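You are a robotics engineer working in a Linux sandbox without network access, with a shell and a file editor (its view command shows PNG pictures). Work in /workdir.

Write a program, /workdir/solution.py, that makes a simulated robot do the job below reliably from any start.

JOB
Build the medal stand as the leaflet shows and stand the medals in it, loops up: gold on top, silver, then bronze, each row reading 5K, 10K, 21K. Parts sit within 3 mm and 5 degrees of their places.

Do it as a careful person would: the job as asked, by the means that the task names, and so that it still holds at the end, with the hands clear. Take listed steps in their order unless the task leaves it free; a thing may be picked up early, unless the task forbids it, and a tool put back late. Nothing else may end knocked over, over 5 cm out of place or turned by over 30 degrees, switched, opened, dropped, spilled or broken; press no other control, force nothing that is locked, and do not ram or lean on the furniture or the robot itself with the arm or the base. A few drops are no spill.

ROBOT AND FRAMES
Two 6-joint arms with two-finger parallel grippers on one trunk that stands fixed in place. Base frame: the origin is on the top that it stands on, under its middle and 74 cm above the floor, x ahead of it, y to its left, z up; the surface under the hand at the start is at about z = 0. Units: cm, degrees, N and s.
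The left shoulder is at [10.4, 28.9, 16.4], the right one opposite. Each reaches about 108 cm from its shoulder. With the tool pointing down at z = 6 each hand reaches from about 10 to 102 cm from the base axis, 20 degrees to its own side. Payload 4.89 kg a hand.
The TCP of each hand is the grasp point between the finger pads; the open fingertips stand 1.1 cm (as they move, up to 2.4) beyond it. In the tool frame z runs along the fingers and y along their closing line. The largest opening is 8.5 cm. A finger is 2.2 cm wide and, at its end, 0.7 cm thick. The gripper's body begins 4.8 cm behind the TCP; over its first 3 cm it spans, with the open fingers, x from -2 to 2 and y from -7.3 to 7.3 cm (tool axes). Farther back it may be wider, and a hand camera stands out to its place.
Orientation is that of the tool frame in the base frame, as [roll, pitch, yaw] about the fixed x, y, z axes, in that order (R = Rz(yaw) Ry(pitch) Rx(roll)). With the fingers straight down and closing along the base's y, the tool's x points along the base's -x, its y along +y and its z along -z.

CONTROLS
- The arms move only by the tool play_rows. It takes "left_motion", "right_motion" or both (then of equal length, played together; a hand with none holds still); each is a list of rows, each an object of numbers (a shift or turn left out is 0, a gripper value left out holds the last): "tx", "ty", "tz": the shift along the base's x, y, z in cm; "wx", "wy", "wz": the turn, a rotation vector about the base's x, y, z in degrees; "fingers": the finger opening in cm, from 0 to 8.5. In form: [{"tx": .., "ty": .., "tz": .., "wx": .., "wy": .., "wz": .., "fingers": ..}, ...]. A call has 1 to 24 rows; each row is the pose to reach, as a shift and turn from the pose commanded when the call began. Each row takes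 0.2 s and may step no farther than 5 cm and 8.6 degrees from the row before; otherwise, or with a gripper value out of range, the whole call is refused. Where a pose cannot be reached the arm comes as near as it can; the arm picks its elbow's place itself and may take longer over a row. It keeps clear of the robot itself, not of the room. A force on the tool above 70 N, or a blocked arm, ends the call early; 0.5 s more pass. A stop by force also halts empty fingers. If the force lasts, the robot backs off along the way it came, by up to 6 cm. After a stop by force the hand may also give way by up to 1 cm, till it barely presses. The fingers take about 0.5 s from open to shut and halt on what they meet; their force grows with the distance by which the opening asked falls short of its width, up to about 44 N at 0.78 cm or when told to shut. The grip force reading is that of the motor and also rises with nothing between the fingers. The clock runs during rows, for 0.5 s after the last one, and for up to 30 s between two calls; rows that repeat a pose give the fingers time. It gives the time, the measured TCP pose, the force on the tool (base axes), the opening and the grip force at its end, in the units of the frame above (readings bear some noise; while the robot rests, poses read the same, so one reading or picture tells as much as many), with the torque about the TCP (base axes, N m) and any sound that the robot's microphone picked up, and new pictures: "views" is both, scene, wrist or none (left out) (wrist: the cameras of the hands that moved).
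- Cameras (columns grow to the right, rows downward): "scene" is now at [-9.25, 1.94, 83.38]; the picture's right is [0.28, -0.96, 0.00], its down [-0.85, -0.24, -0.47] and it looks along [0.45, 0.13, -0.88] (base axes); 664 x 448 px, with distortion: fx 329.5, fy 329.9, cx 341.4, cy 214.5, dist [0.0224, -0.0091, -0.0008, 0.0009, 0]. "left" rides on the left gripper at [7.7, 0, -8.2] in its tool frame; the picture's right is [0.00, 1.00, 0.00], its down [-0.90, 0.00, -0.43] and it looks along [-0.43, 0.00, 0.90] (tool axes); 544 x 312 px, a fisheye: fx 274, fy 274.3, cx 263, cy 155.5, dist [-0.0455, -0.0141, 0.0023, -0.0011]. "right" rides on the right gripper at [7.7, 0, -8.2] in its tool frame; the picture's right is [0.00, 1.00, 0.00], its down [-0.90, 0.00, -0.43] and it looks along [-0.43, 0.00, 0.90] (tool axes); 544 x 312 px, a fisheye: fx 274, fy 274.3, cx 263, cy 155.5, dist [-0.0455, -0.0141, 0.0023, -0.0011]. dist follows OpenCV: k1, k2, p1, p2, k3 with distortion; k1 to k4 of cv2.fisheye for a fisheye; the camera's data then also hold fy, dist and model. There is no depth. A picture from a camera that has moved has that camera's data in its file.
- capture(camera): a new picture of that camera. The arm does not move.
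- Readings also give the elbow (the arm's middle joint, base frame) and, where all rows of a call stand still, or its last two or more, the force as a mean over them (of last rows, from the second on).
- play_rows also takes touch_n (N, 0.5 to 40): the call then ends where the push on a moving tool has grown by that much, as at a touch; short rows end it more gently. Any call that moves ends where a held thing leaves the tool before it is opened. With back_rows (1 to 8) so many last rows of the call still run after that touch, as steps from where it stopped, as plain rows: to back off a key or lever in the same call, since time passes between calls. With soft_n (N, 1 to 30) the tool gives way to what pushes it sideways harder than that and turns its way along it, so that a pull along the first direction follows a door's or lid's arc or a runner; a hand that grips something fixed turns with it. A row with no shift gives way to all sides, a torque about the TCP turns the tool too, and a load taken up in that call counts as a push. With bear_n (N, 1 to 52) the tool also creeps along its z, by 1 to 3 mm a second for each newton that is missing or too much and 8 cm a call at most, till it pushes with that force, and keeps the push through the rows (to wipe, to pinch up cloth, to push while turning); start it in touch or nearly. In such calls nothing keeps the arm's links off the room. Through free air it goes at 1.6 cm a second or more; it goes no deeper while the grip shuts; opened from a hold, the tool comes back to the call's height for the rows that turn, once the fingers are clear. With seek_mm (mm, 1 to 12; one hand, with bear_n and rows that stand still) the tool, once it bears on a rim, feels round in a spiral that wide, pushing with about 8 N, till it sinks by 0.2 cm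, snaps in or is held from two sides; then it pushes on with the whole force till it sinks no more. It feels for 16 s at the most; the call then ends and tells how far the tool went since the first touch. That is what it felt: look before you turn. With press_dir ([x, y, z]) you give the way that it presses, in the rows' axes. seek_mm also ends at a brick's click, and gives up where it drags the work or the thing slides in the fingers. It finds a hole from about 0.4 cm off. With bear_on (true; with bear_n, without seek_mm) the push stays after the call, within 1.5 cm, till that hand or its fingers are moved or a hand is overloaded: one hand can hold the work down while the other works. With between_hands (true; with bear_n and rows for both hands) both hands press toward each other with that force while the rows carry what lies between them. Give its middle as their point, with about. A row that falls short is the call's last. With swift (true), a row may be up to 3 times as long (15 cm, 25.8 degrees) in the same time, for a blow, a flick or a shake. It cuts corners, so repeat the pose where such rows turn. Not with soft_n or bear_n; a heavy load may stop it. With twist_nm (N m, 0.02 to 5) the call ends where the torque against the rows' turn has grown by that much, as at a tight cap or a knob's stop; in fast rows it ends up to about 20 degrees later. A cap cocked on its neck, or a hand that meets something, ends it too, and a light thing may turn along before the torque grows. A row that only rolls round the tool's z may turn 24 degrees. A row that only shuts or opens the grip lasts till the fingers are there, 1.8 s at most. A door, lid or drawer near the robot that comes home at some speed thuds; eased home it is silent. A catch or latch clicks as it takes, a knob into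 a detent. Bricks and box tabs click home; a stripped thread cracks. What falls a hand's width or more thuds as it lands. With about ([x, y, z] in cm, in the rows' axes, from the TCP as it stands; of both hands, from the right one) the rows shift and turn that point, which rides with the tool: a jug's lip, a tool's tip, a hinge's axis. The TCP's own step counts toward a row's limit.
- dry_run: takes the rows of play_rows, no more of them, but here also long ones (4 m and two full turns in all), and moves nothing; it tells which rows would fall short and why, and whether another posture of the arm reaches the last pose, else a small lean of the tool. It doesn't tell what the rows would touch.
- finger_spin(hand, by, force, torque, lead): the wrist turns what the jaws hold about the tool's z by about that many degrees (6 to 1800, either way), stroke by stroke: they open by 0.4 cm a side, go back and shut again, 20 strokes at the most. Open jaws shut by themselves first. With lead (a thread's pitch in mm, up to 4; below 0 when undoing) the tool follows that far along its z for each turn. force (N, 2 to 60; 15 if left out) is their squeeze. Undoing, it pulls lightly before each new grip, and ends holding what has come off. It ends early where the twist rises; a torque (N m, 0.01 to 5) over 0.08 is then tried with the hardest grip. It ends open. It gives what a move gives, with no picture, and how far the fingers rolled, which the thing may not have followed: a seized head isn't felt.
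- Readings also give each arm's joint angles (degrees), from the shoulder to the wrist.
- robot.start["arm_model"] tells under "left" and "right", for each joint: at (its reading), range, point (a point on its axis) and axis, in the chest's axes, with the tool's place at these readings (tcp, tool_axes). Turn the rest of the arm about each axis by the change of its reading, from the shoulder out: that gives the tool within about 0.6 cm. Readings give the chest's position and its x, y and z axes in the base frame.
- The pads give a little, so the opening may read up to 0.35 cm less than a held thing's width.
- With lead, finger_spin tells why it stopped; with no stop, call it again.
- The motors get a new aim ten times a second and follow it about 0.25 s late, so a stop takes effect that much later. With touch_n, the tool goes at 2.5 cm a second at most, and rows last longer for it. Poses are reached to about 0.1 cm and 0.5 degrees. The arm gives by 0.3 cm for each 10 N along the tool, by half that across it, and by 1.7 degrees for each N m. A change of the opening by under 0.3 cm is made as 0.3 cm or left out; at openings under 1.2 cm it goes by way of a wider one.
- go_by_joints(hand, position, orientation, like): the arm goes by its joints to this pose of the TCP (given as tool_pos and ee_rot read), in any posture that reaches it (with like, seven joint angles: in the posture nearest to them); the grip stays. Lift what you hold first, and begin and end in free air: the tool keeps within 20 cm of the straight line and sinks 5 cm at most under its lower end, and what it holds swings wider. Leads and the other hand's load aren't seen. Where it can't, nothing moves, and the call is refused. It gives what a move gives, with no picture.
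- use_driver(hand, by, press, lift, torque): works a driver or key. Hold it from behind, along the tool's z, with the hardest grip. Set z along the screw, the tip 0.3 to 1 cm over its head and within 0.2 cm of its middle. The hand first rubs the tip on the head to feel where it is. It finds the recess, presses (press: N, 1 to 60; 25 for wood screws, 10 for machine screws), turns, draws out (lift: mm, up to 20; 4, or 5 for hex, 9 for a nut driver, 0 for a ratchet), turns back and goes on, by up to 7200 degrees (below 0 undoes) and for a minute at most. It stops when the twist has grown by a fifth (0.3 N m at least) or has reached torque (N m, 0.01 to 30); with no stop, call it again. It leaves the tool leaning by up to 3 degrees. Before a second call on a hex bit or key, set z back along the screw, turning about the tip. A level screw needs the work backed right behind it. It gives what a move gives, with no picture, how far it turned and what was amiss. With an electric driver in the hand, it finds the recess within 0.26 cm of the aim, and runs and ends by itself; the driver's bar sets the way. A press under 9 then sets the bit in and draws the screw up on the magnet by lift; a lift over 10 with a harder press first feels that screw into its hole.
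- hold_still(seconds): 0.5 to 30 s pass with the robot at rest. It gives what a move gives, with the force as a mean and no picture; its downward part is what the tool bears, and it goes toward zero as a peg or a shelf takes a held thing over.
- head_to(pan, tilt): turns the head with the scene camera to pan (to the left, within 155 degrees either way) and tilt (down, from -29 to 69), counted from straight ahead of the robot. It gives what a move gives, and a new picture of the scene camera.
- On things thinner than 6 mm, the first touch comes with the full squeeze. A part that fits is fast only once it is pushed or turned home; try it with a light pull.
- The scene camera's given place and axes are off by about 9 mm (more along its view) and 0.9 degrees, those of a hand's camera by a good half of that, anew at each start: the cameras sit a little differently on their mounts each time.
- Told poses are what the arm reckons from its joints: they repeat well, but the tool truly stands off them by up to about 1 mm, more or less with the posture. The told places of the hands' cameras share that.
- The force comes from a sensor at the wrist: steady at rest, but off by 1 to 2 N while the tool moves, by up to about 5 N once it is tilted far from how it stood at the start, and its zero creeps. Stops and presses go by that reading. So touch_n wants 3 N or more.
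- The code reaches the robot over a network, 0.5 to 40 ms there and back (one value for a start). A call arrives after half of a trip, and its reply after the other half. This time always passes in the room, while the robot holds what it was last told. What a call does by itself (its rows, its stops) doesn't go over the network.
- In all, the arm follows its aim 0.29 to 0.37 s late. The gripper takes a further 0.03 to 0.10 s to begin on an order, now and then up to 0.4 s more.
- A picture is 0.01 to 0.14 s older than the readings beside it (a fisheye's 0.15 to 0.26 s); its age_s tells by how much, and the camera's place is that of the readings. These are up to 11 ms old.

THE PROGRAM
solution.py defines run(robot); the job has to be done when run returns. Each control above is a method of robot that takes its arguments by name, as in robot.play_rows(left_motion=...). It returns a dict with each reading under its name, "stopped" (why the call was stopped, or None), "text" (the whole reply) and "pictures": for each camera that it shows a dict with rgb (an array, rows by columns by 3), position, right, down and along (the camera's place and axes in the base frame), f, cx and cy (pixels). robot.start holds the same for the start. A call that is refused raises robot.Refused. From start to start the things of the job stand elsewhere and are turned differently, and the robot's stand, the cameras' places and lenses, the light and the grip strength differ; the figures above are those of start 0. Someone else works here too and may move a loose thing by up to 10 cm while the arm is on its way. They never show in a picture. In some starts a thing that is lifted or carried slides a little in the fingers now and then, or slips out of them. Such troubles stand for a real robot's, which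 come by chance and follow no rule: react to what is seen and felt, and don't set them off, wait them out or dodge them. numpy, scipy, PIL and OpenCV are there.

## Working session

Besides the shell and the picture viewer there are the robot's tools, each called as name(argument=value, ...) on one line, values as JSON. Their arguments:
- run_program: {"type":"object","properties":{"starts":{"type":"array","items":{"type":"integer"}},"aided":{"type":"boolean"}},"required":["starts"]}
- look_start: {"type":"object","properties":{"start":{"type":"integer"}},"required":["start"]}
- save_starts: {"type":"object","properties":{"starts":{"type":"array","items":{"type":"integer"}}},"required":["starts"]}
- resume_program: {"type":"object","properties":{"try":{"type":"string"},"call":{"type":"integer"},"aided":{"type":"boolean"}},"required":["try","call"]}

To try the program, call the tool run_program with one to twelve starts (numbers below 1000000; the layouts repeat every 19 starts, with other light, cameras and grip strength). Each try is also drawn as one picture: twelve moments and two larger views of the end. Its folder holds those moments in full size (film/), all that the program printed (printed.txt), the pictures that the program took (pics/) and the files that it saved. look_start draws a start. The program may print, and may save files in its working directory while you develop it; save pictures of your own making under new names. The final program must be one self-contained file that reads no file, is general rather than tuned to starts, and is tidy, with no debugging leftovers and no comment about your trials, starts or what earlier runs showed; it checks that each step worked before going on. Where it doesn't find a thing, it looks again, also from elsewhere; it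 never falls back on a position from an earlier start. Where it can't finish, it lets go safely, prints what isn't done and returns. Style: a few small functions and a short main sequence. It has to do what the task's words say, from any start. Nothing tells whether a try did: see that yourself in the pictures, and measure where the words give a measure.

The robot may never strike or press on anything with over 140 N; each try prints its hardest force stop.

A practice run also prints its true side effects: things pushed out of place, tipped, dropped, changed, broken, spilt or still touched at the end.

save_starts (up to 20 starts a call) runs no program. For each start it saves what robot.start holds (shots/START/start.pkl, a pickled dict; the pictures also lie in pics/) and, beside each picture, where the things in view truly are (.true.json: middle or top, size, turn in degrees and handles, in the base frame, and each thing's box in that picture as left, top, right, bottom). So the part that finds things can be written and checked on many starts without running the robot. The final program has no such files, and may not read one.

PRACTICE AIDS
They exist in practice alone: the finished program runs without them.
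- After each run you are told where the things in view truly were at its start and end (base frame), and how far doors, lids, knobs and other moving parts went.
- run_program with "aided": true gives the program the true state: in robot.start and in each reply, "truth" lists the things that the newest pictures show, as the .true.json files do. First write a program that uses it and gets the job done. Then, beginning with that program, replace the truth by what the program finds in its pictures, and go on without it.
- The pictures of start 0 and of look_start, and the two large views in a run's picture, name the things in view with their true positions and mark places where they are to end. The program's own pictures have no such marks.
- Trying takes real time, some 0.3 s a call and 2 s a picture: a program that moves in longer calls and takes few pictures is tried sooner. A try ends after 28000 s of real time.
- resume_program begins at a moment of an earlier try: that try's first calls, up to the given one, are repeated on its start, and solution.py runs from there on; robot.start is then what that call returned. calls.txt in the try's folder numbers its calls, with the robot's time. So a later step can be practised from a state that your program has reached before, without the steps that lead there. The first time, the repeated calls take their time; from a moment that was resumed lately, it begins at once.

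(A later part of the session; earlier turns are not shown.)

```bash
cd /workdir && ls && wc -l src/*.py && cat dev/mk.sh && cat dev/wrap.py && cat dev/e10.py && cat dev/e11.py
```

```text
dev
old
pics
plan19.txt
plan_r.txt
runs
shots
solution.py
src
start0
  226 src/1_shapes.py
  132 src/2_arm.py
  173 src/3_sight.py
  154 src/4_cell.py
  230 src/5_find.py
  122 src/6_fallen.py
  336 src/7_handle.py
  170 src/8_job.py
 1543 total
#!/bin/bash
cd /workdir; cat src/[1-8]*.py dev/wrap.py dev/$1.py > solution.py; python3 -c "import ast;ast.parse(open('solution.py').read())"


import pickle, traceback, time, builtins
_dbg = open('dbg.txt', 'w')
np.set_printoptions(suppress=True, linewidth=200)
def print(*a, **k):
    builtins.print(DEV['spy'].n if 'spy' in DEV else '', *a, file=_dbg, flush=True)
DEV = dict(shots=[], events=[], truth=None)
class Spy:
    def __init__(s, robot):
        s.r, s.start, s.Refused, s.n = robot, robot.start, robot.Refused, 0
        DEV['truth'] = robot.start.get('truth'); DEV['spy'] = s; s.last = robot.start
    def __getattr__(s, name):
        def call(**kw):
            out = getattr(s.r, name)(**kw); s.n += 1
            if name != 'dry_run':
                if 'clock' in out: s.last = out
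                if out.get('truth') is not None and out.get('pictures'): DEV['truth'] = out['truth']
                DEV['events'].append((s.n, name, {k: (v[-1], len(v)) if 'motion' in k else v for k, v in kw.items()}, out['text']))
            return out
        return call
_shoot = Cell.shoot
def shoot(self, arm):
    shot = _shoot(self, arm)
    import sys
    DEV['shots'].append(dict(n=DEV['spy'].n, by=sys._getframe(1).f_code.co_name, pic=shot.lens, arm=arm.name, mount=arm.mount.copy(), truth=DEV['truth'],
                             arms={a.name: (a.T.copy(), a.width) for a in self.arms},
                             tag=DEV.get('tag'), things=[(t.name, t.T.copy(), getattr(t.holder, 'name', None)) for t in self.things]))
    return shot
Cell.shoot = shoot
def dump():
    DEV['start'] = {k: v for k, v in DEV['spy'].start.items() if k != 'pictures'}
    pickle.dump({k: v for k, v in DEV.items() if k != 'spy'}, open('log.pkl', 'wb'))

def truth_of(part):
    key = {'5K': 'round', '10K': 'six sided', '21K': 'square'}
    w = part.name.split()
    name = f'{key[w[1]]} {w[0]} medal' if 'K' in part.name else part.name
    return [t for t in DEV['truth'] or [] if name in t['name'] and ('sided' in t['name']) == ('sided' in name)]

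RNG = np.random.default_rng()
MOVES, DROPS = 5, 0
PLAN = {}
def displace(cell, root):
    T = root.place
    for _ in range(50):
        a, r = RNG.uniform(0, 6.28), RNG.uniform(1.5, 10)
        root.place = flat(r * np.cos(a), r * np.sin(a)) @ T @ flat(0, 0, 0, RNG.uniform(-15, 15))
        pts = np.vstack([apply(root.T, np.linspace((-root.shape.length / 2, s * root.shape.thickness / 2, 1), (root.shape.length / 2, s * root.shape.thickness / 2, 1), 30)) for s in (-1, 0, 1)])
        if box_gap(np.c_[pts, np.zeros(len(pts))], cell.boxes(root)) > 1 and pts[:, 0].min() > 11:
            print('MOVE', root.name, (root.place - T)[:2, 3].round(1)); return
    root.place = T
_take_up, _put, _steps, _go = take_up, put, leaflet_steps, Cell.go
def leaflet_steps(kit):
    steps = _steps(kit)
    parts = [p for p, _ in steps]
    w = np.array([2] * 6 + [1] * 9) / 21
    for i in RNG.choice(15, MOVES, replace=False, p=w): PLAN[parts[i]] = RNG.choice(['pick', 'put'])
    for i in RNG.choice(15, DROPS, replace=False): PLAN[parts[i]] = 'drop'
    return steps
def take_up(cell, part, seat):
    if PLAN.get(part) == 'pick':
        del PLAN[part]; T = part.root.place; displace(cell, part.root)
        if not any(ways(cell, part, seat)): part.root.place = T; print('UNDO')
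    return _take_up(cell, part, seat)
def put(cell, arm, part, opening, seat, yaw):
    if PLAN.get(part) == 'put' and seat.holder:
        del PLAN[part]; root = seat.holder.root; T = root.place; displace(cell, root)
        if not carry(cell, arm, part, inv(part.place), arm.T, hover(seat, yaw, inv(part.place))): root.place = T; print('UNDO')
    return _put(cell, arm, part, opening, seat, yaw)
def go(self, arm, goal, fingers=None):
    part = self.held(arm)
    if PLAN.get(part) == 'drop':
        del PLAN[part]
        route = self.route(arm, arm.T, goal, self.load(part, inv(part.place)))
        if route:
            poses = route[0] + route[1]
            k = RNG.integers(1, len(route[0]) + 1)
            print('DROP at', k, len(poses), poses[k - 1][:3, 3].round(1))
            if k > 12: arm.play(poses[:k - 10]); poses, k = poses[k - 10:], 10
            rows = arm.rows((poses + [goal] * 3)[:k + 2])
            for r in rows[-3:]: r['fingers'] = part.shape.thickness + 2.5
            arm.read(self.robot.play_rows(**{arm.name + '_motion': rows}))
            arm.play([arm.T] * 2, 0)
    return _go(self, arm, goal, fingers)
Cell.go = go
_run = run
def run(robot):
    try:
        _run(Spy(robot))
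    except Exception:
        print(traceback.format_exc())
    finally:
        dump()

RNG = np.random.default_rng()
MOVES, DROPS = 0, 3
PLAN = {}
def displace(cell, root):
    T = root.place
    for _ in range(50):
        a, r = RNG.uniform(0, 6.28), RNG.uniform(1.5, 10)
        root.place = flat(r * np.cos(a), r * np.sin(a)) @ T @ flat(0, 0, 0, RNG.uniform(-15, 15))
        pts = np.vstack([apply(root.T, np.linspace((-root.shape.length / 2, s * root.shape.thickness / 2, 1), (root.shape.length / 2, s * root.shape.thickness / 2, 1), 30)) for s in (-1, 0, 1)])
        if box_gap(np.c_[pts, np.zeros(len(pts))], cell.boxes(root)) > 1 and pts[:, 0].min() > 11:
            print('MOVE', root.name, (root.place - T)[:2, 3].round(1)); return
    root.place = T
_take_up, _put, _steps, _go = take_up, put, leaflet_steps, Cell.go
def leaflet_steps(kit):
    steps = _steps(kit)
    parts = [p for p, _ in steps]
    w = np.array([2] * 6 + [1] * 9) / 21
    for i in RNG.choice(15, MOVES, replace=False, p=w): PLAN[parts[i]] = RNG.choice(['pick', 'put'])
    for i in RNG.choice(15, DROPS, replace=False): PLAN[parts[i]] = 'drop'
    return steps
def take_up(cell, part, seat):
    if PLAN.get(part) == 'pick':
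        del PLAN[part]; T = part.root.place; displace(cell, part.root)
        if not any(ways(cell, part, seat)): part.root.place = T; print('UNDO')
    return _take_up(cell, part, seat)
def put(cell, arm, part, opening, seat, yaw):
    if PLAN.get(part) == 'put' and seat.holder:
        del PLAN[part]; root = seat.holder.root; T = root.place; displace(cell, root)
        if not carry(cell, arm, part, inv(part.place), arm.T, hover(seat, yaw, inv(part.place))): root.place = T; print('UNDO')
    return _put(cell, arm, part, opening, seat, yaw)
def go(self, arm, goal, fingers=None):
    part = self.held(arm)
    if PLAN.get(part) == 'drop':
        del PLAN[part]
        route = self.route(arm, arm.T, goal, self.load(part, inv(part.place)))
        if route:
            poses = route[0] + route[1]
            k = RNG.integers(1, len(route[0]) + 1)
            print('DROP at', k, len(poses), poses[k - 1][:3, 3].round(1))
            if k > 12: arm.play(poses[:k - 10]); poses, k = poses[k - 10:], 10
            rows = arm.rows((poses + [goal] * 3)[:k + 2])
            for r in rows[-3:]: r['fingers'] = part.shape.thickness + 2.5
            arm.read(self.robot.play_rows(**{arm.name + '_motion': rows}))
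            arm.play([arm.T] * 2, 0)
    return _go(self, arm, goal, fingers)
Cell.go = go
_run = run
def run(robot):
    try:
        _run(Spy(robot))
    except Exception:
        print(traceback.format_exc())
    finally:
        dump()
```

```bash
cd /workdir && cat src/1_shapes.py src/2_arm.py
```

```text
"""Builds the medal stand as its leaflet shows and stands the medals in it.

Things are found by colour in the hand cameras' pictures and measured by fitting their edges.
Units are cm and degrees; poses are 4 x 4 matrices in the base frame.
"""
import collections
import contextlib
import functools
import itertools

import cv2
import numpy as np
from numpy.linalg import inv, norm
from scipy.ndimage import map_coordinates
from scipy.optimize import linear_sum_assignment
from scipy.spatial.transform import Rotation

X, Y, Z = np.eye(3)
RANDOM = np.random.default_rng(0)


class Trouble(Exception):
    """A step did not work."""


class Astray(Trouble):
    """Something is not where it was thought to be."""


class Slipped(Trouble):
    """A part has left the fingers."""


# ---------------------------------------------------------------- poses

def pose(shift=(0, 0, 0), turn=(0, 0, 0)):
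    """The pose with this shift and this rotation vector."""
    T = np.eye(4)
    T[:3, :3], T[:3, 3] = cv2.Rodrigues(np.radians(np.asarray(turn, float)))[0], shift
    return T


def flat(x, y, z=0.0, yaw=0.0):
    return pose((x, y, z), yaw * Z)


def raised(T, height):
    return pose(height * Z) @ T


def apply(T, points):
    return np.asarray(points) @ T[:3, :3].T + T[:3, 3]


def turn_of(T):
    return Rotation.from_matrix(T[:3, :3]).as_rotvec(degrees=True)


def yaw_of(T):
    return np.degrees(np.arctan2(T[1, 0], T[0, 0]))


def line(A, B, step=3.5, angle=7.5):
    """Evenly spaced poses from A (left out) to B."""
    shift, turn = B[:3, 3] - A[:3, 3], turn_of(inv(A) @ B)
    count = max(1, int(np.ceil(max(norm(shift) / step, norm(turn) / angle))))
    return [pose(shift * t) @ A @ pose(turn=turn * t) for t in np.arange(1, count + 1) / count]


DOWN = pose(turn=180 * Y)


# ---------------------------------------------------------------- the kit

def edge_points(a, b, face, other_face, spacing, is_slot=False):
    """Points along an edge: place, direction, both faces' normals (as long as the face is wide), slot flag."""
    count = max(1, int(norm(b - a) / spacing))
    return [[*(a + (b - a) * (i + 0.5) / count), *((b - a) / norm(b - a)), *face, *other_face, is_slot] for i in range(count)]


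class Shape:
    """An outline in x and z (anticlockwise) drawn out along y, with slots (x, y, length, width, z) in its top.

    Boxes (x0, x1, z1) from the foot up stand for its bulk. Patches (colour, x, y, length, width, z, weight) tell how it
    looks from above. Holds (x, z, angle) are fingertip places on its faces, pinches (x, z, angle, width) on its rim.
    """

    def __init__(self, outline, thickness, boxes=None, slots=(), patches=(), colour=None, holds=(), pinches=()):
        corners = np.array([(x, 0, z) for x, z in outline], float)
        self.corners, self.thickness, self.patches, self.colour = corners, thickness, patches, colour
        self.holds, self.pinches = holds, pinches
        self.length, self.height = np.ptp(corners[:, 0]), corners[:, 2].max()
        boxes = boxes or [(corners[:, 0].min(), corners[:, 0].max(), self.height)]
        self.boxes = [(flat((x0 + x1) / 2, 0, z1 / 2), np.array([x1 - x0, thickness, z1]) / 2) for x0, x1, z1 in boxes]
        edges, half, spacing = [], Y * thickness / 2, min(0.5, thickness / 2)
        for before, a, b in zip(np.roll(corners, 1, 0), corners, np.roll(corners, -1, 0)):
            wall, last_wall = np.cross(Y, b - a), np.cross(Y, a - before)
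            for s in (-1, 1):
                edges += edge_points(a + s * half, b + s * half, 2 * s * Y, wall / norm(wall) * thickness, spacing)
            if np.cross(wall, last_wall)[1] > 0.45 * norm(wall) * norm(last_wall):
                edges += edge_points(a - half, a + half, wall, last_wall, spacing)
        for (x, y, length, width, z), s in itertools.product(slots, (-1, 1)):
            middle, along, across = np.array([x, y, z]), X * length / 2, Y * width / 2
            edges += edge_points(middle + s * across - along, middle + s * across + along, Z, -0.01 * s * Y, 0.5, True)
            edges += edge_points(middle + s * along - across, middle + s * along + across, Z, -0.01 * s * X, 0.25, True)
        self.edges = np.array(edges)


def oblong(length, height):
    return [(-length / 2, 0), (length / 2, 0), (length / 2, height), (-length / 2, height)]


def skyline(steps):
    """The outline and the boxes of a row of blocks (x0, x1, height), given from right to left."""
    top = [corner for x0, x1, z in steps for corner in ((x1, z), (x0, z))]
    return dict(outline=[(steps[-1][0], 0), (steps[0][1], 0)] + top, boxes=steps)


def framed(colour, length, width, z, x=0, y=0):
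    """Patches for an oblong of a colour that has other colours round it."""
    return [(colour, x, y, length, width, z, 1), (colour, x, y, length + 3, width + 3, z, -0.9)]


def arc(x, z, radius, angles):
    return [(x + radius * np.cos(a), z + radius * np.sin(a)) for a in np.radians(angles)]


def medal(right_half, top, pinches):
    """A medal from the right half of its outline, bottom to top, with its loop."""
    right_half = list(right_half) + [(1, top), (1, top + 0.7)]
    right_half = [p for p, q in zip(right_half, [(0, -1)] + right_half) if norm(np.subtract(p, q)) > 0.05]
    holds = [(0, top - 1.9, 0)] + [(*arc(0, top / 2, 1.3, [90 - angle])[0], angle) for angle in (0, -70, 70, -125, 125, 180)]
    return Shape(right_half + [(-x, z) for x, z in right_half[::-1]], 0.4, holds=holds,
                 pinches=[(0, top / 2, angle, width) for angle, width in pinches] + [(0, top / 2 + 0.35, 90, top + 0.7)])


BASE = Shape(oblong(29, 2), 20, slots=[(-11, 1.5, 1.35, 15.15, 2), (11, 1.5, 1.35, 15.15, 2), (0, -8.5, 11.15, 0.55, 2)],
             patches=framed('walnut', 29, 20, 2))
SIDE = Shape(thickness=1.2, colour='teak', holds=[(2.5, 5.2, 0), (4, 6.5, 0), (5, 2.5, 90), (0, 2.5, 180)],
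             pinches=[(0, 3.2, 90, 6.4), (-5, 1.7, 90, 3.4)], **skyline([
    block for x, z in ((5, 10.1), (0, 7.1), (-5, 4.1))
    for block in ((x + 1.375, x + 2.5, z), (x - 1.375, x + 1.375, z - 0.7), (x - 2.5, x - 1.375, z))]))
RAIL = Shape([(-13, 0), (-11.675, 0), (-11.675, 0.7), (-10.325, 0.7), (-10.325, 0), (10.325, 0), (10.325, 0.7),
              (11.675, 0.7), (11.675, 0), (13, 0), (13, 2.8), (-13, 2.8)], 2.6,
             slots=[(x, 0, 4.85, 0.55, 2.8) for x in (-6.4, 0, 6.4)], patches=framed('oak', 26, 2.6, 2.8), colour='oak',
             holds=[(x, z, angle) for z, angle in ((1, 0), (1.8, 180)) for x in (0, -3.2, 3.2)],
             pinches=[(x, 1.4, 90, 2.8) for x in (-3.2, 3.2, -7, 7)])
PLATE = Shape(oblong(11, 3.4), 0.4, colour='green', holds=[(x, 1.7, angle) for angle in (0, 180) for x in (0, -2.5, 2.5)],
              pinches=[(x, 1.7, 90, 3.4) for x in (-2.5, 2.5, -4, 4, 0)])
MEDALS = {'5K': medal(arc(0, 2.5, 2.5, np.linspace(-84, 66.4, 13)), 4.98, [(angle, 5) for angle in range(-30, 31, 15)]),
          '10K': medal([(1.4, 0), (2.8, 2.425), (1.4, 4.85)], 4.85, [(-30, 4.85), (30, 4.85), (0, 5.6)]),
          '21K': medal(arc(1.5, 0.8, 0.8, [-90, -68, -45, -22, 0]) + arc(1.5, 3.8, 0.8, [0, 22, 45, 68, 90]), 4.6, [(0, 4.6)])}
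SIDE_RACK = Shape(oblong(17, 2), 9.8, slots=[(0, y, 15.2, 1.4, 2) for y in (-2.5, 2.5)],
                  patches=framed('grey', 17, 9.8, 2) + [patch for x, y in itertools.product((0, 2.5, 5), (-2.5, 2.5))
                                                        for patch in framed('teak', 15 - 2 * x, 1.2, 4.2 + 1.2 * x, x, y)])
ROWS, COLUMNS = (-2.5, 2.5, 7.5), (-6.4, 0, 6.4)
MEDAL_RACK = Shape(thickness=20, **skyline([
    (8.7, 10, 0.6), (6.3, 8.7, 2.13), (3.7, 6.3, 0.6), (1.3, 3.7, 2.13), (-1.3, 1.3, 0.6), (-3.7, -1.3, 2.13),
    (-6.3, -3.7, 0.6), (-8.7, -6.3, 1.8), (-10, -8.7, 0.6)]),
    slots=[(-7.5, 0, 0.6, 11.2, 1.8)] + [(x, y, 0.6, 4.85, 2.13) for x in ROWS for y in COLUMNS],
    patches=framed('grey', 20, 20, 2))
LEAFLET = Shape(thickness=42, **skyline([(x, x + 2 if x < 12 else 20, min(26.5, (x + 2) * 1.88)) for x in range(12, -1, -2)]),
                patches=[('print', 0.47 * up, y, 2.4, width, 0.88 * up, weight) for y, up, width, weight in (
                    (13.5, 22, 8, 1), (5.5, 22, 2, -0.5), (21, 22, 2, -0.5), (-13.7, 22, 8, 0.3), (0, 4.6, 8, 1),
                    (-13.7, 4.6, 11, 1), (-6.5, 4.6, 1.5, -1), (7, 4.6, 3, -1), (-21.5, 4.6, 2, -1))])


class Thing:
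    """A shape somewhere: on the table, on a holder (a thing or an arm) with which it moves, or fallen anyhow."""

    def __init__(self, name, shape, place, holder=None):
        self.name, self.shape, self.place, self.holder, self.fallen = name, shape, place, holder, False
        self.home = holder and Seat(holder, place, holder.shape.height - place[2, 3])

    @property
    def T(self):
        return self.holder.T @ self.place if self.holder else self.place

    def put(self, T, holder):
        self.place, self.holder = inv(holder.T) @ T if holder else T, holder

    def lose(self):
        self.place, self.holder, self.fallen = self.T, None, True

    @property
    def root(self):
        return self.holder.root if isinstance(self.holder, Thing) else self

    @property
    def middle(self):
        return apply(self.T, self.shape.height / 2 * Z)

    def rests_on(self, other):
        if isinstance(self.holder, Thing):
            return self is other or self.holder.rests_on(other)
        return other is not None and other in (self, self.holder)

    def boxes(self, margin=0.0):
        T = self.T
        return [(T @ middle, half + margin) for middle, half in self.shape.boxes]


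class Seat:
    """A place for a part on a holder (or on the table), how deep it goes in there, and the ways round that will do."""

    def __init__(self, holder, place, depth=0.0, yaws=(0, 180)):
        self.holder, self.place, self.depth, self.yaws = holder, place, depth, yaws

    def at(self, yaw):
        return (self.holder.T if self.holder else np.eye(4)) @ self.place @ flat(0, 0, 0, yaw)


UNSEEN = flat(0, 0, -100)


class Kit:
    """The things of the job, with the parts in their racks; where they are on the table has yet to be seen."""

    def __init__(self):
        self.base = Thing('base', BASE, UNSEEN)
        self.rails = [Thing('rail', RAIL, UNSEEN) for _ in range(3)]
        self.side_rack, self.medal_rack = Thing('side rack', SIDE_RACK, UNSEEN), Thing('medal rack', MEDAL_RACK, UNSEEN)
        self.sides = [Thing('side', SIDE, flat(0, y, 1), self.side_rack) for y in (2.5, -2.5)]
        self.plate = Thing('title plate', PLATE, flat(-7.5, 0, 0.6, -90), self.medal_rack)
        self.medals = [Thing('medal', MEDALS['5K'], flat(x, y, 0.6, -90), self.medal_rack) for x in ROWS for y in COLUMNS]
        self.all = [self.base, self.side_rack, self.medal_rack, self.plate, *self.rails, *self.sides, *self.medals]


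# ---------------------------------------------------------------- the arms

UPPER_ARM, FOREARM, SIDEWAYS, WRIST, TOOL = 42.5, 39.2, 13.4, 10.0, 24.2
JOINT_LOW, JOINT_HIGH = np.array([-165, -85, 14, -80, -70, -171]), np.array([165, 100, 157, 80, 70, 171])
CAMERA = pose((7.7, 0, -8.2), -25.5 * Y) @ flat(0, 0, 0, 90)
PARKED = np.array([0, -26, 73, 0, 0, 0])
HAND_BALLS = np.array([(0, s * y, z, r) for s in (-1, 1) for y, z, r in ((3.3, -2.7, 0.8), (4.6, -4.6, 0.8), (5.7, -6.4, 0.9),
                                                                        (1.6, -5, 2))]
                      + [(0, 0, -8.7, 3.8), (0, 0, -13, 3.8), (0, 0, -18, 4), (0, 0, -28, 4.2), (5, 0, -10, 1.5), (8.2, 0, -9, 2.5)])
MAST_BALLS = np.array([(0, 0, 2, 5)] + [(x, 0, 10, 3) for x in (-6, -2, 1, 4)]
                      + [(-1 - z / 9, 0, 11 + z, 2.6) for z in range(3, 66, 4)] + [(-9, 0, 83, 9)])
NOTHING = np.zeros((0, 4))


def balls_along(a, b, radius, count):
    return np.c_[np.linspace(a, b, count), np.full(count, radius)]


def moved_balls(T, balls):
    return np.c_[apply(T, balls[:, :3]), balls[:, 3]]


def ball_gap(these, those):
    return (norm(these[:, None, :3] - those[None, :, :3], axis=2) - these[:, 3:] - those[:, 3]).min()


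def box_gap(balls, boxes):
    """The least distance between any of the balls and any of the boxes."""
    if not boxes:
        return np.inf
    T, half = map(np.array, zip(*boxes))
    local = (balls[None, :, :3] - T[:, None, :3, 3]) @ T[:, :3, :3]
    return (norm(np.maximum(np.abs(local) - half[:, None], 0), axis=2) - balls[:, 3]).min()


def fingertips(opening):
    """How far the fingertips stand beyond the TCP."""
    return 1.1 + np.sqrt(5.75 ** 2 - (opening / 2 - 0.57) ** 2) - 4.4


def finger_balls(opening):
    """Balls, in the tool's frame, that fill the fingers at this opening."""
    spots = [(x, 0.35, 0.35) for x in (-0.75, 0, 0.75)] + [(x, back, 0.6) for x in (-0.5, 0.5) for back in (1.3, 2.2, 3.1)]
    return np.array([(x, s * (opening / 2 + r), fingertips(opening) - back, r) for x, back, r in spots + [(0, 4.8, 1.5)] for s in (-1, 1)])


class Arm:
    """One arm: its readings, its kinematics and its moves."""

    def __init__(self, robot, name):
        self.robot, self.name, self.inward = robot, name, 1 if name == 'right' else -1
        self.foot = np.add(robot.start['arm_model'][name]['point'][0], robot.start['chest position'])
        self.mount, self.gripped, self.parked = np.eye(4), 0, NOTHING
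        self.read(robot.start)

    def read(self, reply):
        self.T = pose(reply[self.name + '_tool_pos'])
        self.T[:3, :3] = Rotation.from_euler('xyz', reply[self.name + '_ee_rot'], degrees=True).as_matrix()
        self.width = reply[self.name + '_width']

    def joints(self, T):
        """Heading, lean, elbow and the three wrist angles for a tool pose; not a number where there are none."""
        reach = T[:3, 3] - TOOL * T[:3, 2] - self.foot
        with np.errstate(invalid='ignore'):
            heading = np.arctan2(reach[1], reach[0]) - self.inward * np.arcsin(SIDEWAYS / norm(reach[:2]))
            out, left = np.array([np.cos(heading), np.sin(heading), 0]), np.array([-np.sin(heading), np.cos(heading), 0])
            link = np.cross(T[:3, 2], left)
            link /= norm(link)
            r, h = (reach - WRIST * link) @ out, reach[2] - WRIST * link[2]
            elbow = np.arccos((r * r + h * h - UPPER_ARM ** 2 - FOREARM ** 2) / (2 * UPPER_ARM * FOREARM))
        lean = np.arctan2(r, h) - np.arctan2(FOREARM * np.sin(elbow), UPPER_ARM + FOREARM * np.cos(elbow))
        return np.degrees([heading, lean, elbow, np.arctan2(link[2], link @ out), np.arcsin(T[:3, 2] @ left),
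                           np.arctan2(-T[:3, 1] @ link, -T[:3, 0] @ link)])

    def body(self, q):
        """The tool pose at these joint angles, and balls that fill the trunk end, the forearm and the hand."""
        swing = flat(*self.foot, q[0])
        inward = self.inward * swing[:3, 1]
        shoulder, bulge = self.foot + 13.8 * inward, self.foot + 13.3 * inward - 1.5 * Z
        elbow = shoulder + UPPER_ARM * (swing @ pose(turn=q[1] * Y))[:3, 2]
        wrist = elbow - 13.1 * inward + FOREARM * (swing @ pose(turn=(q[1] + q[2]) * Y))[:3, 2]
        link = swing @ pose(turn=-q[3] * Y)
        T = link @ pose(turn=q[4] * X) @ pose(turn=q[5] * Z) @ DOWN
        knuckle = wrist + 12.7 * inward + WRIST * link[:3, 0]
        T[:3, 3] = knuckle + TOOL * T[:3, 2]
        near = np.r_[balls_along(self.foot - 13 * Z, self.foot, 6.5, 4), balls_along(self.foot, self.foot + 15.8 * inward, 6, 5),
                     balls_along(bulge - swing[:3, 0], bulge + swing[:3, 0], 7.4, 2),
                     balls_along(shoulder, elbow, 5.2, 11), balls_along(elbow, elbow - 13.1 * inward, 6, 3)]
        fore = np.r_[balls_along(elbow - 13.1 * inward, wrist, 4.2, 9), balls_along(wrist, wrist + 12.7 * inward, 4.2, 3)]
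        return T, near, fore, np.r_[balls_along(knuckle - 15 * link[:3, 0], knuckle, 4.2, 4), moved_balls(T, HAND_BALLS)]

    def balls(self):
        return np.vstack(self.body(self.joints(self.T))[1:])

    def finger_boxes(self):
        """Boxes round the pads and their links, as they stand now."""
        tip, y = fingertips(self.width), self.width / 2
        parts = ((1.1, y + 0.6, 0.6, tip - 1.9, 1.9), (1.5, y + 1.7, 1.7, tip - 5, 1.4), (2, 0, 7.3, tip - 9, 3))
        return [(self.T @ flat(0, s * middle, z), np.array([half_x, half_y, half_z]) + 0.08)
                for half_x, middle, half_y, z, half_z in parts for s in (-1, 1)]

    def rows(self, poses):
        """The poses as shifts and turns from where the tool is."""
        rows, last = [], np.zeros(3)
        for T in poses:
            turn = turn_of(T @ inv(self.T))
            last = min(turn, turn * (1 - 360 / max(norm(turn), 1e-9)), key=lambda w: norm(w - last))
            rows.append(dict(zip(('tx', 'ty', 'tz', 'wx', 'wy', 'wz'), map(float, [*(T[:3, 3] - self.T[:3, 3]), *last]))))
        return rows

    def can_play(self, poses):
        return 'short' not in self.robot.dry_run(**{self.name + '_motion': self.rows(poses)})['text']

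    def play(self, poses, fingers=None, **options):
        """Moves through closely spaced poses; tells why it stopped early, if it did."""
        while poses:
            poses = line(self.T, poses[0], 4.8, 8.3) + poses[1:]
            rows, poses = self.rows(poses[:20]), poses[20:]
            if fingers is not None:
                rows = [dict(row, fingers=fingers) for row in rows]
            reply = self.robot.play_rows(**{self.name + '_motion': rows}, **options)
            self.read(reply)
            if self.width < self.gripped - 0.3 or self.gripped and 'left the tool' in (reply['stopped'] or ''):
                raise Slipped('it slipped out of the fingers')
            if reply['stopped']:
                return reply['stopped']

    def move(self, T, fingers=None, step=3.5, rest=2, **options):
        """Moves straight to a pose and rests there for some rows."""
        return self.play(line(self.T, T, step) + [T] * rest, fingers, **options)
```

```bash
cd /workdir && cat src/3_sight.py src/4_cell.py
```

```text
# ---------------------------------------------------------------- seeing

GRID = 0.6
TABLE = np.stack(np.meshgrid(np.arange(-8, 80, GRID), np.arange(-75, 90, GRID), indexing='ij'), -1)


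def flat_grid(z):
    return np.c_[TABLE.reshape(-1, 2), np.full(TABLE[..., 0].size, z)]


def behind_boxes(points, eye, boxes):
    """Which points are hidden from the eye by any of the boxes."""
    hidden = np.zeros(len(points), bool)
    for T, half in boxes:
        start, ray = (points - T[:3, 3]) @ T[:3, :3], (eye - points) @ T[:3, :3] + 1e-9
        a, b = (-half - start) / ray, (half - start) / ray
        enter, leave = np.minimum(a, b).max(1), np.maximum(a, b).min(1)
        hidden |= (leave > np.maximum(enter, 0)) & (enter < 1)
    return hidden


def behind_balls(points, eye, balls):
    ray, offset = points - eye, balls[:, :3] - eye
    far = norm(ray, axis=1, keepdims=True)
    along = np.clip(ray / far @ offset.T, 0, far)
    return ((offset ** 2).sum(1) - along ** 2 < balls[:, 3] ** 2).any(1)


class Shot:
    """A picture of a hand camera, and what of the robot may stand in its way."""

    def __init__(self, picture, arm, other_arm):
        self.lens, self.arm, self.tool, self.width = picture, arm, arm.T, arm.width
        self.image = cv2.GaussianBlur(picture['rgb'].astype(np.float32), (0, 0), 0.6)
        told = pose(picture['position'])
        told[:3, :3] = Rotation.from_matrix(np.array([picture[k] for k in ('right', 'down', 'along')]).T).as_matrix()
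        self.on_tool = inv(arm.T) @ told
        self.fingers = arm.finger_boxes() + other_arm.finger_boxes()
        self.robot = np.r_[arm.body(arm.joints(arm.T))[1], other_arm.balls(), MAST_BALLS]

    @property
    def T(self):
        return self.tool @ self.arm.mount @ self.on_tool

    def bent(self, angle):
        return angle * np.polyval([*self.lens['dist'][3::-1], 1], angle ** 2)

    def project(self, points):
        local = apply(inv(self.T), points)
        radius = norm(local[:, :2], axis=1) + 1e-9
        bent = self.bent(np.minimum(np.arctan2(radius, local[:, 2]), 1.3)) / radius
        return local[:, :2] * bent[:, None] * (self.lens['f'], self.lens['fy']) + (self.lens['cx'], self.lens['cy'])

    def sees(self, points, boxes=()):
        """Which points lie in the picture with neither the robot nor a box in front."""
        pixel, eye = self.project(points), self.T[:3, 3]
        seen = ((pixel > 6) & (pixel < np.array(self.image.shape[1::-1]) - 7)).all(1)
        seen &= norm(pixel - (self.lens['cx'], self.lens['cy']), axis=1) < 0.9 * self.lens['f']
        seen[seen] = ~behind_balls(points[seen], eye, self.robot)
        seen[seen] = ~behind_boxes(points[seen], eye, self.fingers + list(boxes))
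        return seen

    def colours(self, points):
        pixel = self.project(points).T[::-1]
        return np.transpose([map_coordinates(self.image[..., i], pixel, order=1, mode='nearest') for i in range(3)]) + 1

    def white(self):
        table = flat_grid(0)[::17]
        table = self.colours(table[self.sees(table) & (norm(table[:, :2] - (35, 0), axis=1) < 65)])
        return np.median(table[table.sum(1) >= np.median(table.sum(1))], 0) if len(table) else 150

    def tints(self, points):
        """Brightness, red over green and green over blue at these points, as logarithms and against the table's."""
        r, g, b = np.log(self.colours(points) / self.white).T
        return np.c_[(r + g + b) / 3, r - g, g - b]

    def ink(self):
        """A picture of the thin dark lines alone."""
        brush = cv2.getStructuringElement(cv2.MORPH_ELLIPSE, (9, 9))
        return np.minimum(cv2.morphologyEx(np.log(self.image.sum(2) + 30), cv2.MORPH_BLACKHAT, brush), 0.6)

    def toward(self, pixel):
        """The camera's pose, turned to look along the ray of a pixel."""
        offset, angles = np.subtract(pixel, (self.lens['cx'], self.lens['cy'])) / self.lens['f'], np.linspace(0, 1.3, 50)
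        angle = np.interp(norm(offset), self.bent(angles), angles)
        return self.T @ pose(turn=np.cross(Z, [*offset, 0]) * np.degrees(angle) / (norm(offset) + 1e-9))

    def edges_of(self, thing, things):
        """Which edge points of a thing should show clearly."""
        edges = placed_edges(thing, slice(None))
        ray = self.T[:3, 3] - edges[:, :3]
        far = norm(ray, axis=1)
        steep = norm(np.cross(ray, edges[:, 3:6]), axis=1) / far
        narrow, wide = np.sort([(ray * edges[:, i:i + 3]).sum(1) for i in (6, 9)], 0) * self.lens['f'] / (far ** 2 * steep + 1e-6)
        clear = (wide > 2.5) & ((narrow < 0.6) | (narrow > 2.5)) & (steep > 0.4) & (edges[:, 2] > 0.15)
        boxes = [box for other in things if other is not thing for box in other.boxes(0.15)]
        if len(thing.shape.boxes) > 1:
            boxes += thing.boxes(-0.02)
        clear[clear] = self.sees(edges[clear, :3], boxes)
        return clear

    def find_edges(self, edges, reach):
        """For each edge point: how many pixels off the picture's edge lies, its contrast, and pixels per cm of shift."""
        points = edges[:, :3]
        pixel = self.project(points)
        slopes = np.stack([self.project(points + 0.01 * axis) - pixel for axis in (X, Y, Z)], 2) / 0.01
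        along = np.einsum('nij,nj->ni', slopes, edges[:, 3:6])
        along /= norm(along, axis=1, keepdims=True)
        across = along[:, ::-1] * (1, -1)
        slope = np.einsum('ni,nij->nj', across, slopes)
        offsets = np.arange(-reach - 1, reach + 1.1, 0.25)
        grid = pixel[:, None] + offsets[:, None] * across[:, None]
        profile = sum(cv2.remap(self.image, np.float32(grid + s * along[:, None]), None, cv2.INTER_CUBIC,
                                borderMode=cv2.BORDER_REPLICATE) for s in (-1, 0, 1)) / 3
        change = (profile[:, 4:] - profile[:, :-4]) / (profile.mean((1, 2), keepdims=True) + 20)
        contrast, offsets = norm(change, axis=2), offsets[3:-3]
        left, middle, right = contrast[:, :-2], contrast[:, 1:-1], contrast[:, 2:]
        brighter_inside = change.sum(2)[:, 1:-1] * ((slope * edges[:, 9:12]).sum(1) * edges[:, 12])[:, None] > 0
        score = np.where((middle >= left) & (middle > right) & ~brighter_inside, middle * np.exp(-(offsets / reach) ** 2), 0)
        best = np.arange(len(points)), score.argmax(1)
        fine = 0.125 * (left - right)[best] / np.minimum((left - 2 * middle + right)[best], -1e-6)
        return offsets[best[1]] + np.clip(fine, -0.2, 0.2), middle[best] * (score[best] > 0), slope


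def twist_slopes(T, points, slope):
    """How far the points move across their edges, in pixels, per cm and per degree that the frame T moves."""
    return np.c_[slope @ T[:3, :3], np.radians(np.cross(points - T[:3, 3], slope) @ T[:3, :3])]


ON_TABLE = (3, 3, 0.04, 0.08, 0.08, 8)
FIXED, MOUNT = (1e-4,) * 6, (0.6, 0.003, 0.6, 0.6, 0.6, 0.6)
FAINT = 0.04


def placed_edges(thing, chosen):
    T, own = thing.T, thing.shape.edges[chosen]
    return np.c_[apply(T, own[:, :3]), (own[:, 3:12].reshape(-1, 3) @ T[:3, :3].T).reshape(-1, 9), own[:, 12]]


def fit(thing, shots, things, leeway=ON_TABLE, reach=6, mount_leeway=FIXED):
    """Moves a thing, with what rests on it, till its edges lie on those in the shots.

    The leeways say how far it, and the camera on its mount, may be off in their own axes. Returns the share of
    edge points that match, along the thing or across it, whichever is less.
    """
    group = [t for t in things if t.rests_on(thing)]
    stiffness, total = 1 / np.r_[leeway, mount_leeway] ** 2, np.zeros(12)
    for turn, window in enumerate([reach, reach] + [r for r in (10, 7, 5, 3) if r < reach] + [2, 2]):
        if turn % 2 == 0 and window > 2 or turn == 0:
            chosen = [[shot.edges_of(t, things) for t in group] for shot in shots]
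        found = []
        for shot, picks in zip(shots, chosen):
            edges = np.vstack([placed_edges(t, pick) for t, pick in zip(group, picks)])
            if len(edges):
                offset, contrast, slope = shot.find_edges(edges, window)
                found.append(np.c_[twist_slopes(thing.T, edges[:, :3], slope), -twist_slopes(shot.tool, edges[:, :3], slope),
                                   offset, contrast, np.abs(edges[:, 3:6] @ thing.T[:3, 0])])
        if not found:
            return 0.0
        found = np.vstack(found)
        slopes, (offset, contrast, lengthwise), step = found[:, :12], found[:, 12:].T, np.zeros(12)
        for _ in range(6):
            weight = (contrast > FAINT) * np.minimum(contrast / 0.2, 1) / (1 + ((offset - slopes @ step) / (window / 4)) ** 2)
            step = np.linalg.solve(slopes.T * weight @ slopes + np.diag(stiffness), slopes.T * weight @ offset - stiffness * total)
        total += step
        thing.place = thing.place @ pose(step[:3], step[3:6])
        shots[0].arm.mount = pose(step[6:9], step[9:]) @ shots[0].arm.mount
    match = (contrast > FAINT) & (np.abs(offset - slopes @ step) < 1)
    return min(match[part].sum() / (part.sum() + 2) for part in (lengthwise > 0.7, lengthwise <= 0.7))


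# ---------------------------------------------------------------- getting about

SLIDE = 1.5
DETOURS = [(height, None) for height in (0, 22, 28, 36, 46, 57)] + list(itertools.product((28, 57), (50, 20, -10, -40)))


def outline_balls(shape, T):
    """Balls along the rim of a shape at a pose."""
    radius = max(shape.thickness * 0.7, 0.8)
    return moved_balls(T, np.vstack([balls_along(a, b, radius, 1 + int(norm(b - a) / 1.5))
                                     for a, b in zip(shape.corners, np.roll(shape.corners, 1, 0))]))


def thinned(poses, count):
    return [poses[i] for i in np.unique(np.linspace(0, len(poses) - 1, count).round().astype(int))]


def sweep(a, b):
    """Closely spaced joint angles from a to b."""
    change = np.abs(b - a)
    return np.linspace(a, b, 2 + int(max(change[0] + change[3:].sum(), 2 * change[:3].max()) / 7))


def best_first(options):
    return [option[1:] for option in sorted(options, key=lambda option: -option[0])]


def around(point, distance, height, bearings):
    return [point + (distance * np.cos(a), distance * np.sin(a), height) for a in np.radians(bearings)]


class Cell:
    """Both arms, and what is known of the things on the table."""

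    def __init__(self, robot):
        self.robot, self.things, self.walls = robot, [], np.array([78.0, 69.0])
        self.arms, self.active, self.failures = (Arm(robot, 'left'), Arm(robot, 'right')), None, collections.Counter()

    def other(self, arm):
        return self.arms[arm is self.arms[0]]

    def held(self, arm):
        return next((t for t in self.things if t.holder is arm), None)

    def doubt(self, part, arm):
        """A random mark against a way by an arm that has failed with this part, so that another is tried."""
        return min(self.failures[part, arm], 2) * RANDOM.random()

    def shoot(self, arm):
        return Shot(self.robot.capture(camera=arm.name)['pictures'][arm.name], arm, self.other(arm))

    def boxes(self, *but):
        """The boxes of all things but these and what rests on them."""
        return [box for t in self.things if not any(t.rests_on(other) for other in but) for box in t.boxes()]

    def load(self, part, grip):
        """Balls, in the tool's frame, for a part in a grip and for what rests on it, and for where it may slide to."""
        balls = np.vstack([outline_balls(t.shape, inv(part.T @ grip) @ t.T) for t in self.things if t.rests_on(part)])
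        return np.r_[balls, balls + (0, 0, SLIDE, 0)]

    def clearance(self, arm, joints, load=NOTHING, partner=None, part=None, low=False):
        """The least room that the arm and its load have at any of these joint angles; the partner is parked unless given.

        A load that is low, at its seat, may be near the other things.
        """
        joints = np.reshape(joints, (-1, 6))
        if not ((joints >= JOINT_LOW) & (joints <= JOINT_HIGH)).all():
            return -np.inf
        partner = np.r_[self.other(arm).parked if partner is None else partner, MAST_BALLS]
        room, links, hands, loads = (joints[:, 2].min() - JOINT_LOW[2] - 3) / 10, [], [], []
        for q in joints:
            T, near, fore, hand = arm.body(q)
            links, hands, loads = links + [near[4:], fore], hands + [hand], loads + [moved_balls(T, load)]
            room = min(room, ball_gap(np.r_[hand, loads[-1]], near) - 1 + 0.7 * low, ball_gap(np.r_[hand, loads[-1]], partner) + 0.5)
        balls, boxes = np.vstack(links + hands + ([] if low else loads)), self.boxes(part, arm)
        return min(room, ball_gap(balls, partner) - 1, box_gap(balls, boxes) + 1, box_gap(np.vstack(links), boxes),
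                   (balls[:, 2] - balls[:, 3]).min(), (self.walls - balls[:, :2] - balls[:, 3:]).min())

    def route(self, arm, start, goal, load=NOTHING, partner=None, part=None, need=0.3):
        """Poses from start to goal: straight up, over by the joints and down till just above the parts; and the rest."""
        load, found = np.r_[load, finger_balls(arm.width)], []
        parts = [t for t in self.things if t.shape.holds and not isinstance(t.root.holder, Arm) and not t.rests_on(part)]
        tallest = max([0] + [apply(t.T, t.shape.corners)[:, 2].max() for t in parts])
        least = [max(0, tallest + 1.5 - (moved_balls(T, load)[:, 2] - load[:, 3]).min()) for T in (start, goal)]
        for height, heading in DETOURS:
            top, over = (raised(T, max(up, height - T[2, 3])) for T, up in zip((start, goal), least))
            upright = [arm.joints(T) for T in line(start, top, 4) + line(goal, over, 4)]
            a, b = arm.joints(top), arm.joints(over)
            room = self.clearance(arm, upright, load, partner, part, low=True) + 0.3
            if room > need:
                via = [] if heading is None else [PARKED + (arm.inward * heading, 0, 0, 0, 0, (a[5] + b[5]) / 2)]
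                joints = np.vstack([sweep(p, q)[1:] for p, q in zip([a] + via, via + [b])])
                room = min(room + 1, self.clearance(arm, joints, load, partner, part))
                found += [(room - height / 60, top, joints)] * int(room > need)
            if room > 2.5 or height == 57 and found:
                break
        if not found:
            return None
        poses, (top, joints) = [start], best_first(found)[0]
        for T in [top] + [arm.body(q)[0] for q in joints] + [raised(goal, least[1])]:
            poses += line(poses[-1], T, 4.5, 8)
        return poses[1:], line(poses[-1], goal, 1.5) if least[1] else []

    def go(self, arm, goal, fingers=None):
        """Takes the tool to a pose by a clear way, if there is one; down among the parts it goes by feel."""
        part, start = self.held(arm), arm.T
        load, need = (self.load(part, inv(part.place)), 0) if part else (NOTHING, 0.3)
        route = self.route(arm, start, goal, load, self.other(arm).balls(), need=need)
        if not route or not arm.can_play(thinned(route[0] + route[1], 24)):
            return False
        free, low = route
        if arm.play(free + [goal] * 2 * (not low), fingers) or low and arm.play(low + [goal] * 2, touch_n=8):
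            reached = np.argmin([norm(T - arm.T) for T in free])
            arm.move(([start] + free)[max(reached - 1, 0)], step=1.5)
            raise Astray('something is in the way')
        return True

    def park(self, arm):
        """Folds the arm upright, turned inward as far as it can go."""
        for heading in (90, 60, 30, 0, -30, -60):
            goal = arm.body(PARKED + (arm.inward * heading, 0, 0, 0, 0, 0))[0]
            if norm(goal - arm.T) < 1 or self.go(arm, goal):
                arm.parked = arm.balls()
                return

    def use(self, arm):
        """Gets the other arm out of this one's way."""
        if arm is not self.active:
            self.park(self.other(arm))
            self.active = arm

    def view(self, target, eyes):
        """A picture of a point from one of these places, or None. While a hand holds a part, it takes it, and stays upright."""
        busy, options = [arm for arm in self.arms if self.held(arm)], []
        leans = [0 * X] if busy else [0 * X, 20 * X, -20 * X, 20 * Y, -20 * Y]
        for arm, eye, yaw, lean in itertools.product(busy or self.arms, eyes, range(0, 360, 15), leans):
            T = flat(*eye, yaw) @ pose(turn=lean) @ DOWN @ pose(-CAMERA[:3, 3])
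            x, y, z = apply(inv(T @ CAMERA), target)
            across, down, joints = np.degrees(np.arctan2(x, z)), np.degrees(np.arctan2(y, z)), arm.joints(T)
            if abs(across) < 33 and -22 < down < 3 and self.clearance(arm, joints, finger_balls(arm.width)) > 2:
                travel = np.abs(joints - arm.joints(arm.T)).max() if arm is self.active else 400
                options.append((abs(down + 10) + 0.3 * abs(across) + 0.2 * norm(lean) + 0.2 * travel, arm, T))
        for _, arm, T in sorted(options, key=lambda option: option[0])[:8]:
            self.use(arm)
            if self.go(arm, T, None if busy else 1.2):
                return self.shoot(arm)

    def views(self, target, distance, height, bearings):
        """Pictures of a point from about these bearings, as far as they can be had."""
        shots = (self.view(target, around(target, distance, height, bearing + np.array([0, -18, 18]))
                           + around(target, distance, height + 6, [bearing])) for bearing in bearings)
        return [shot for shot in shots if shot]
```

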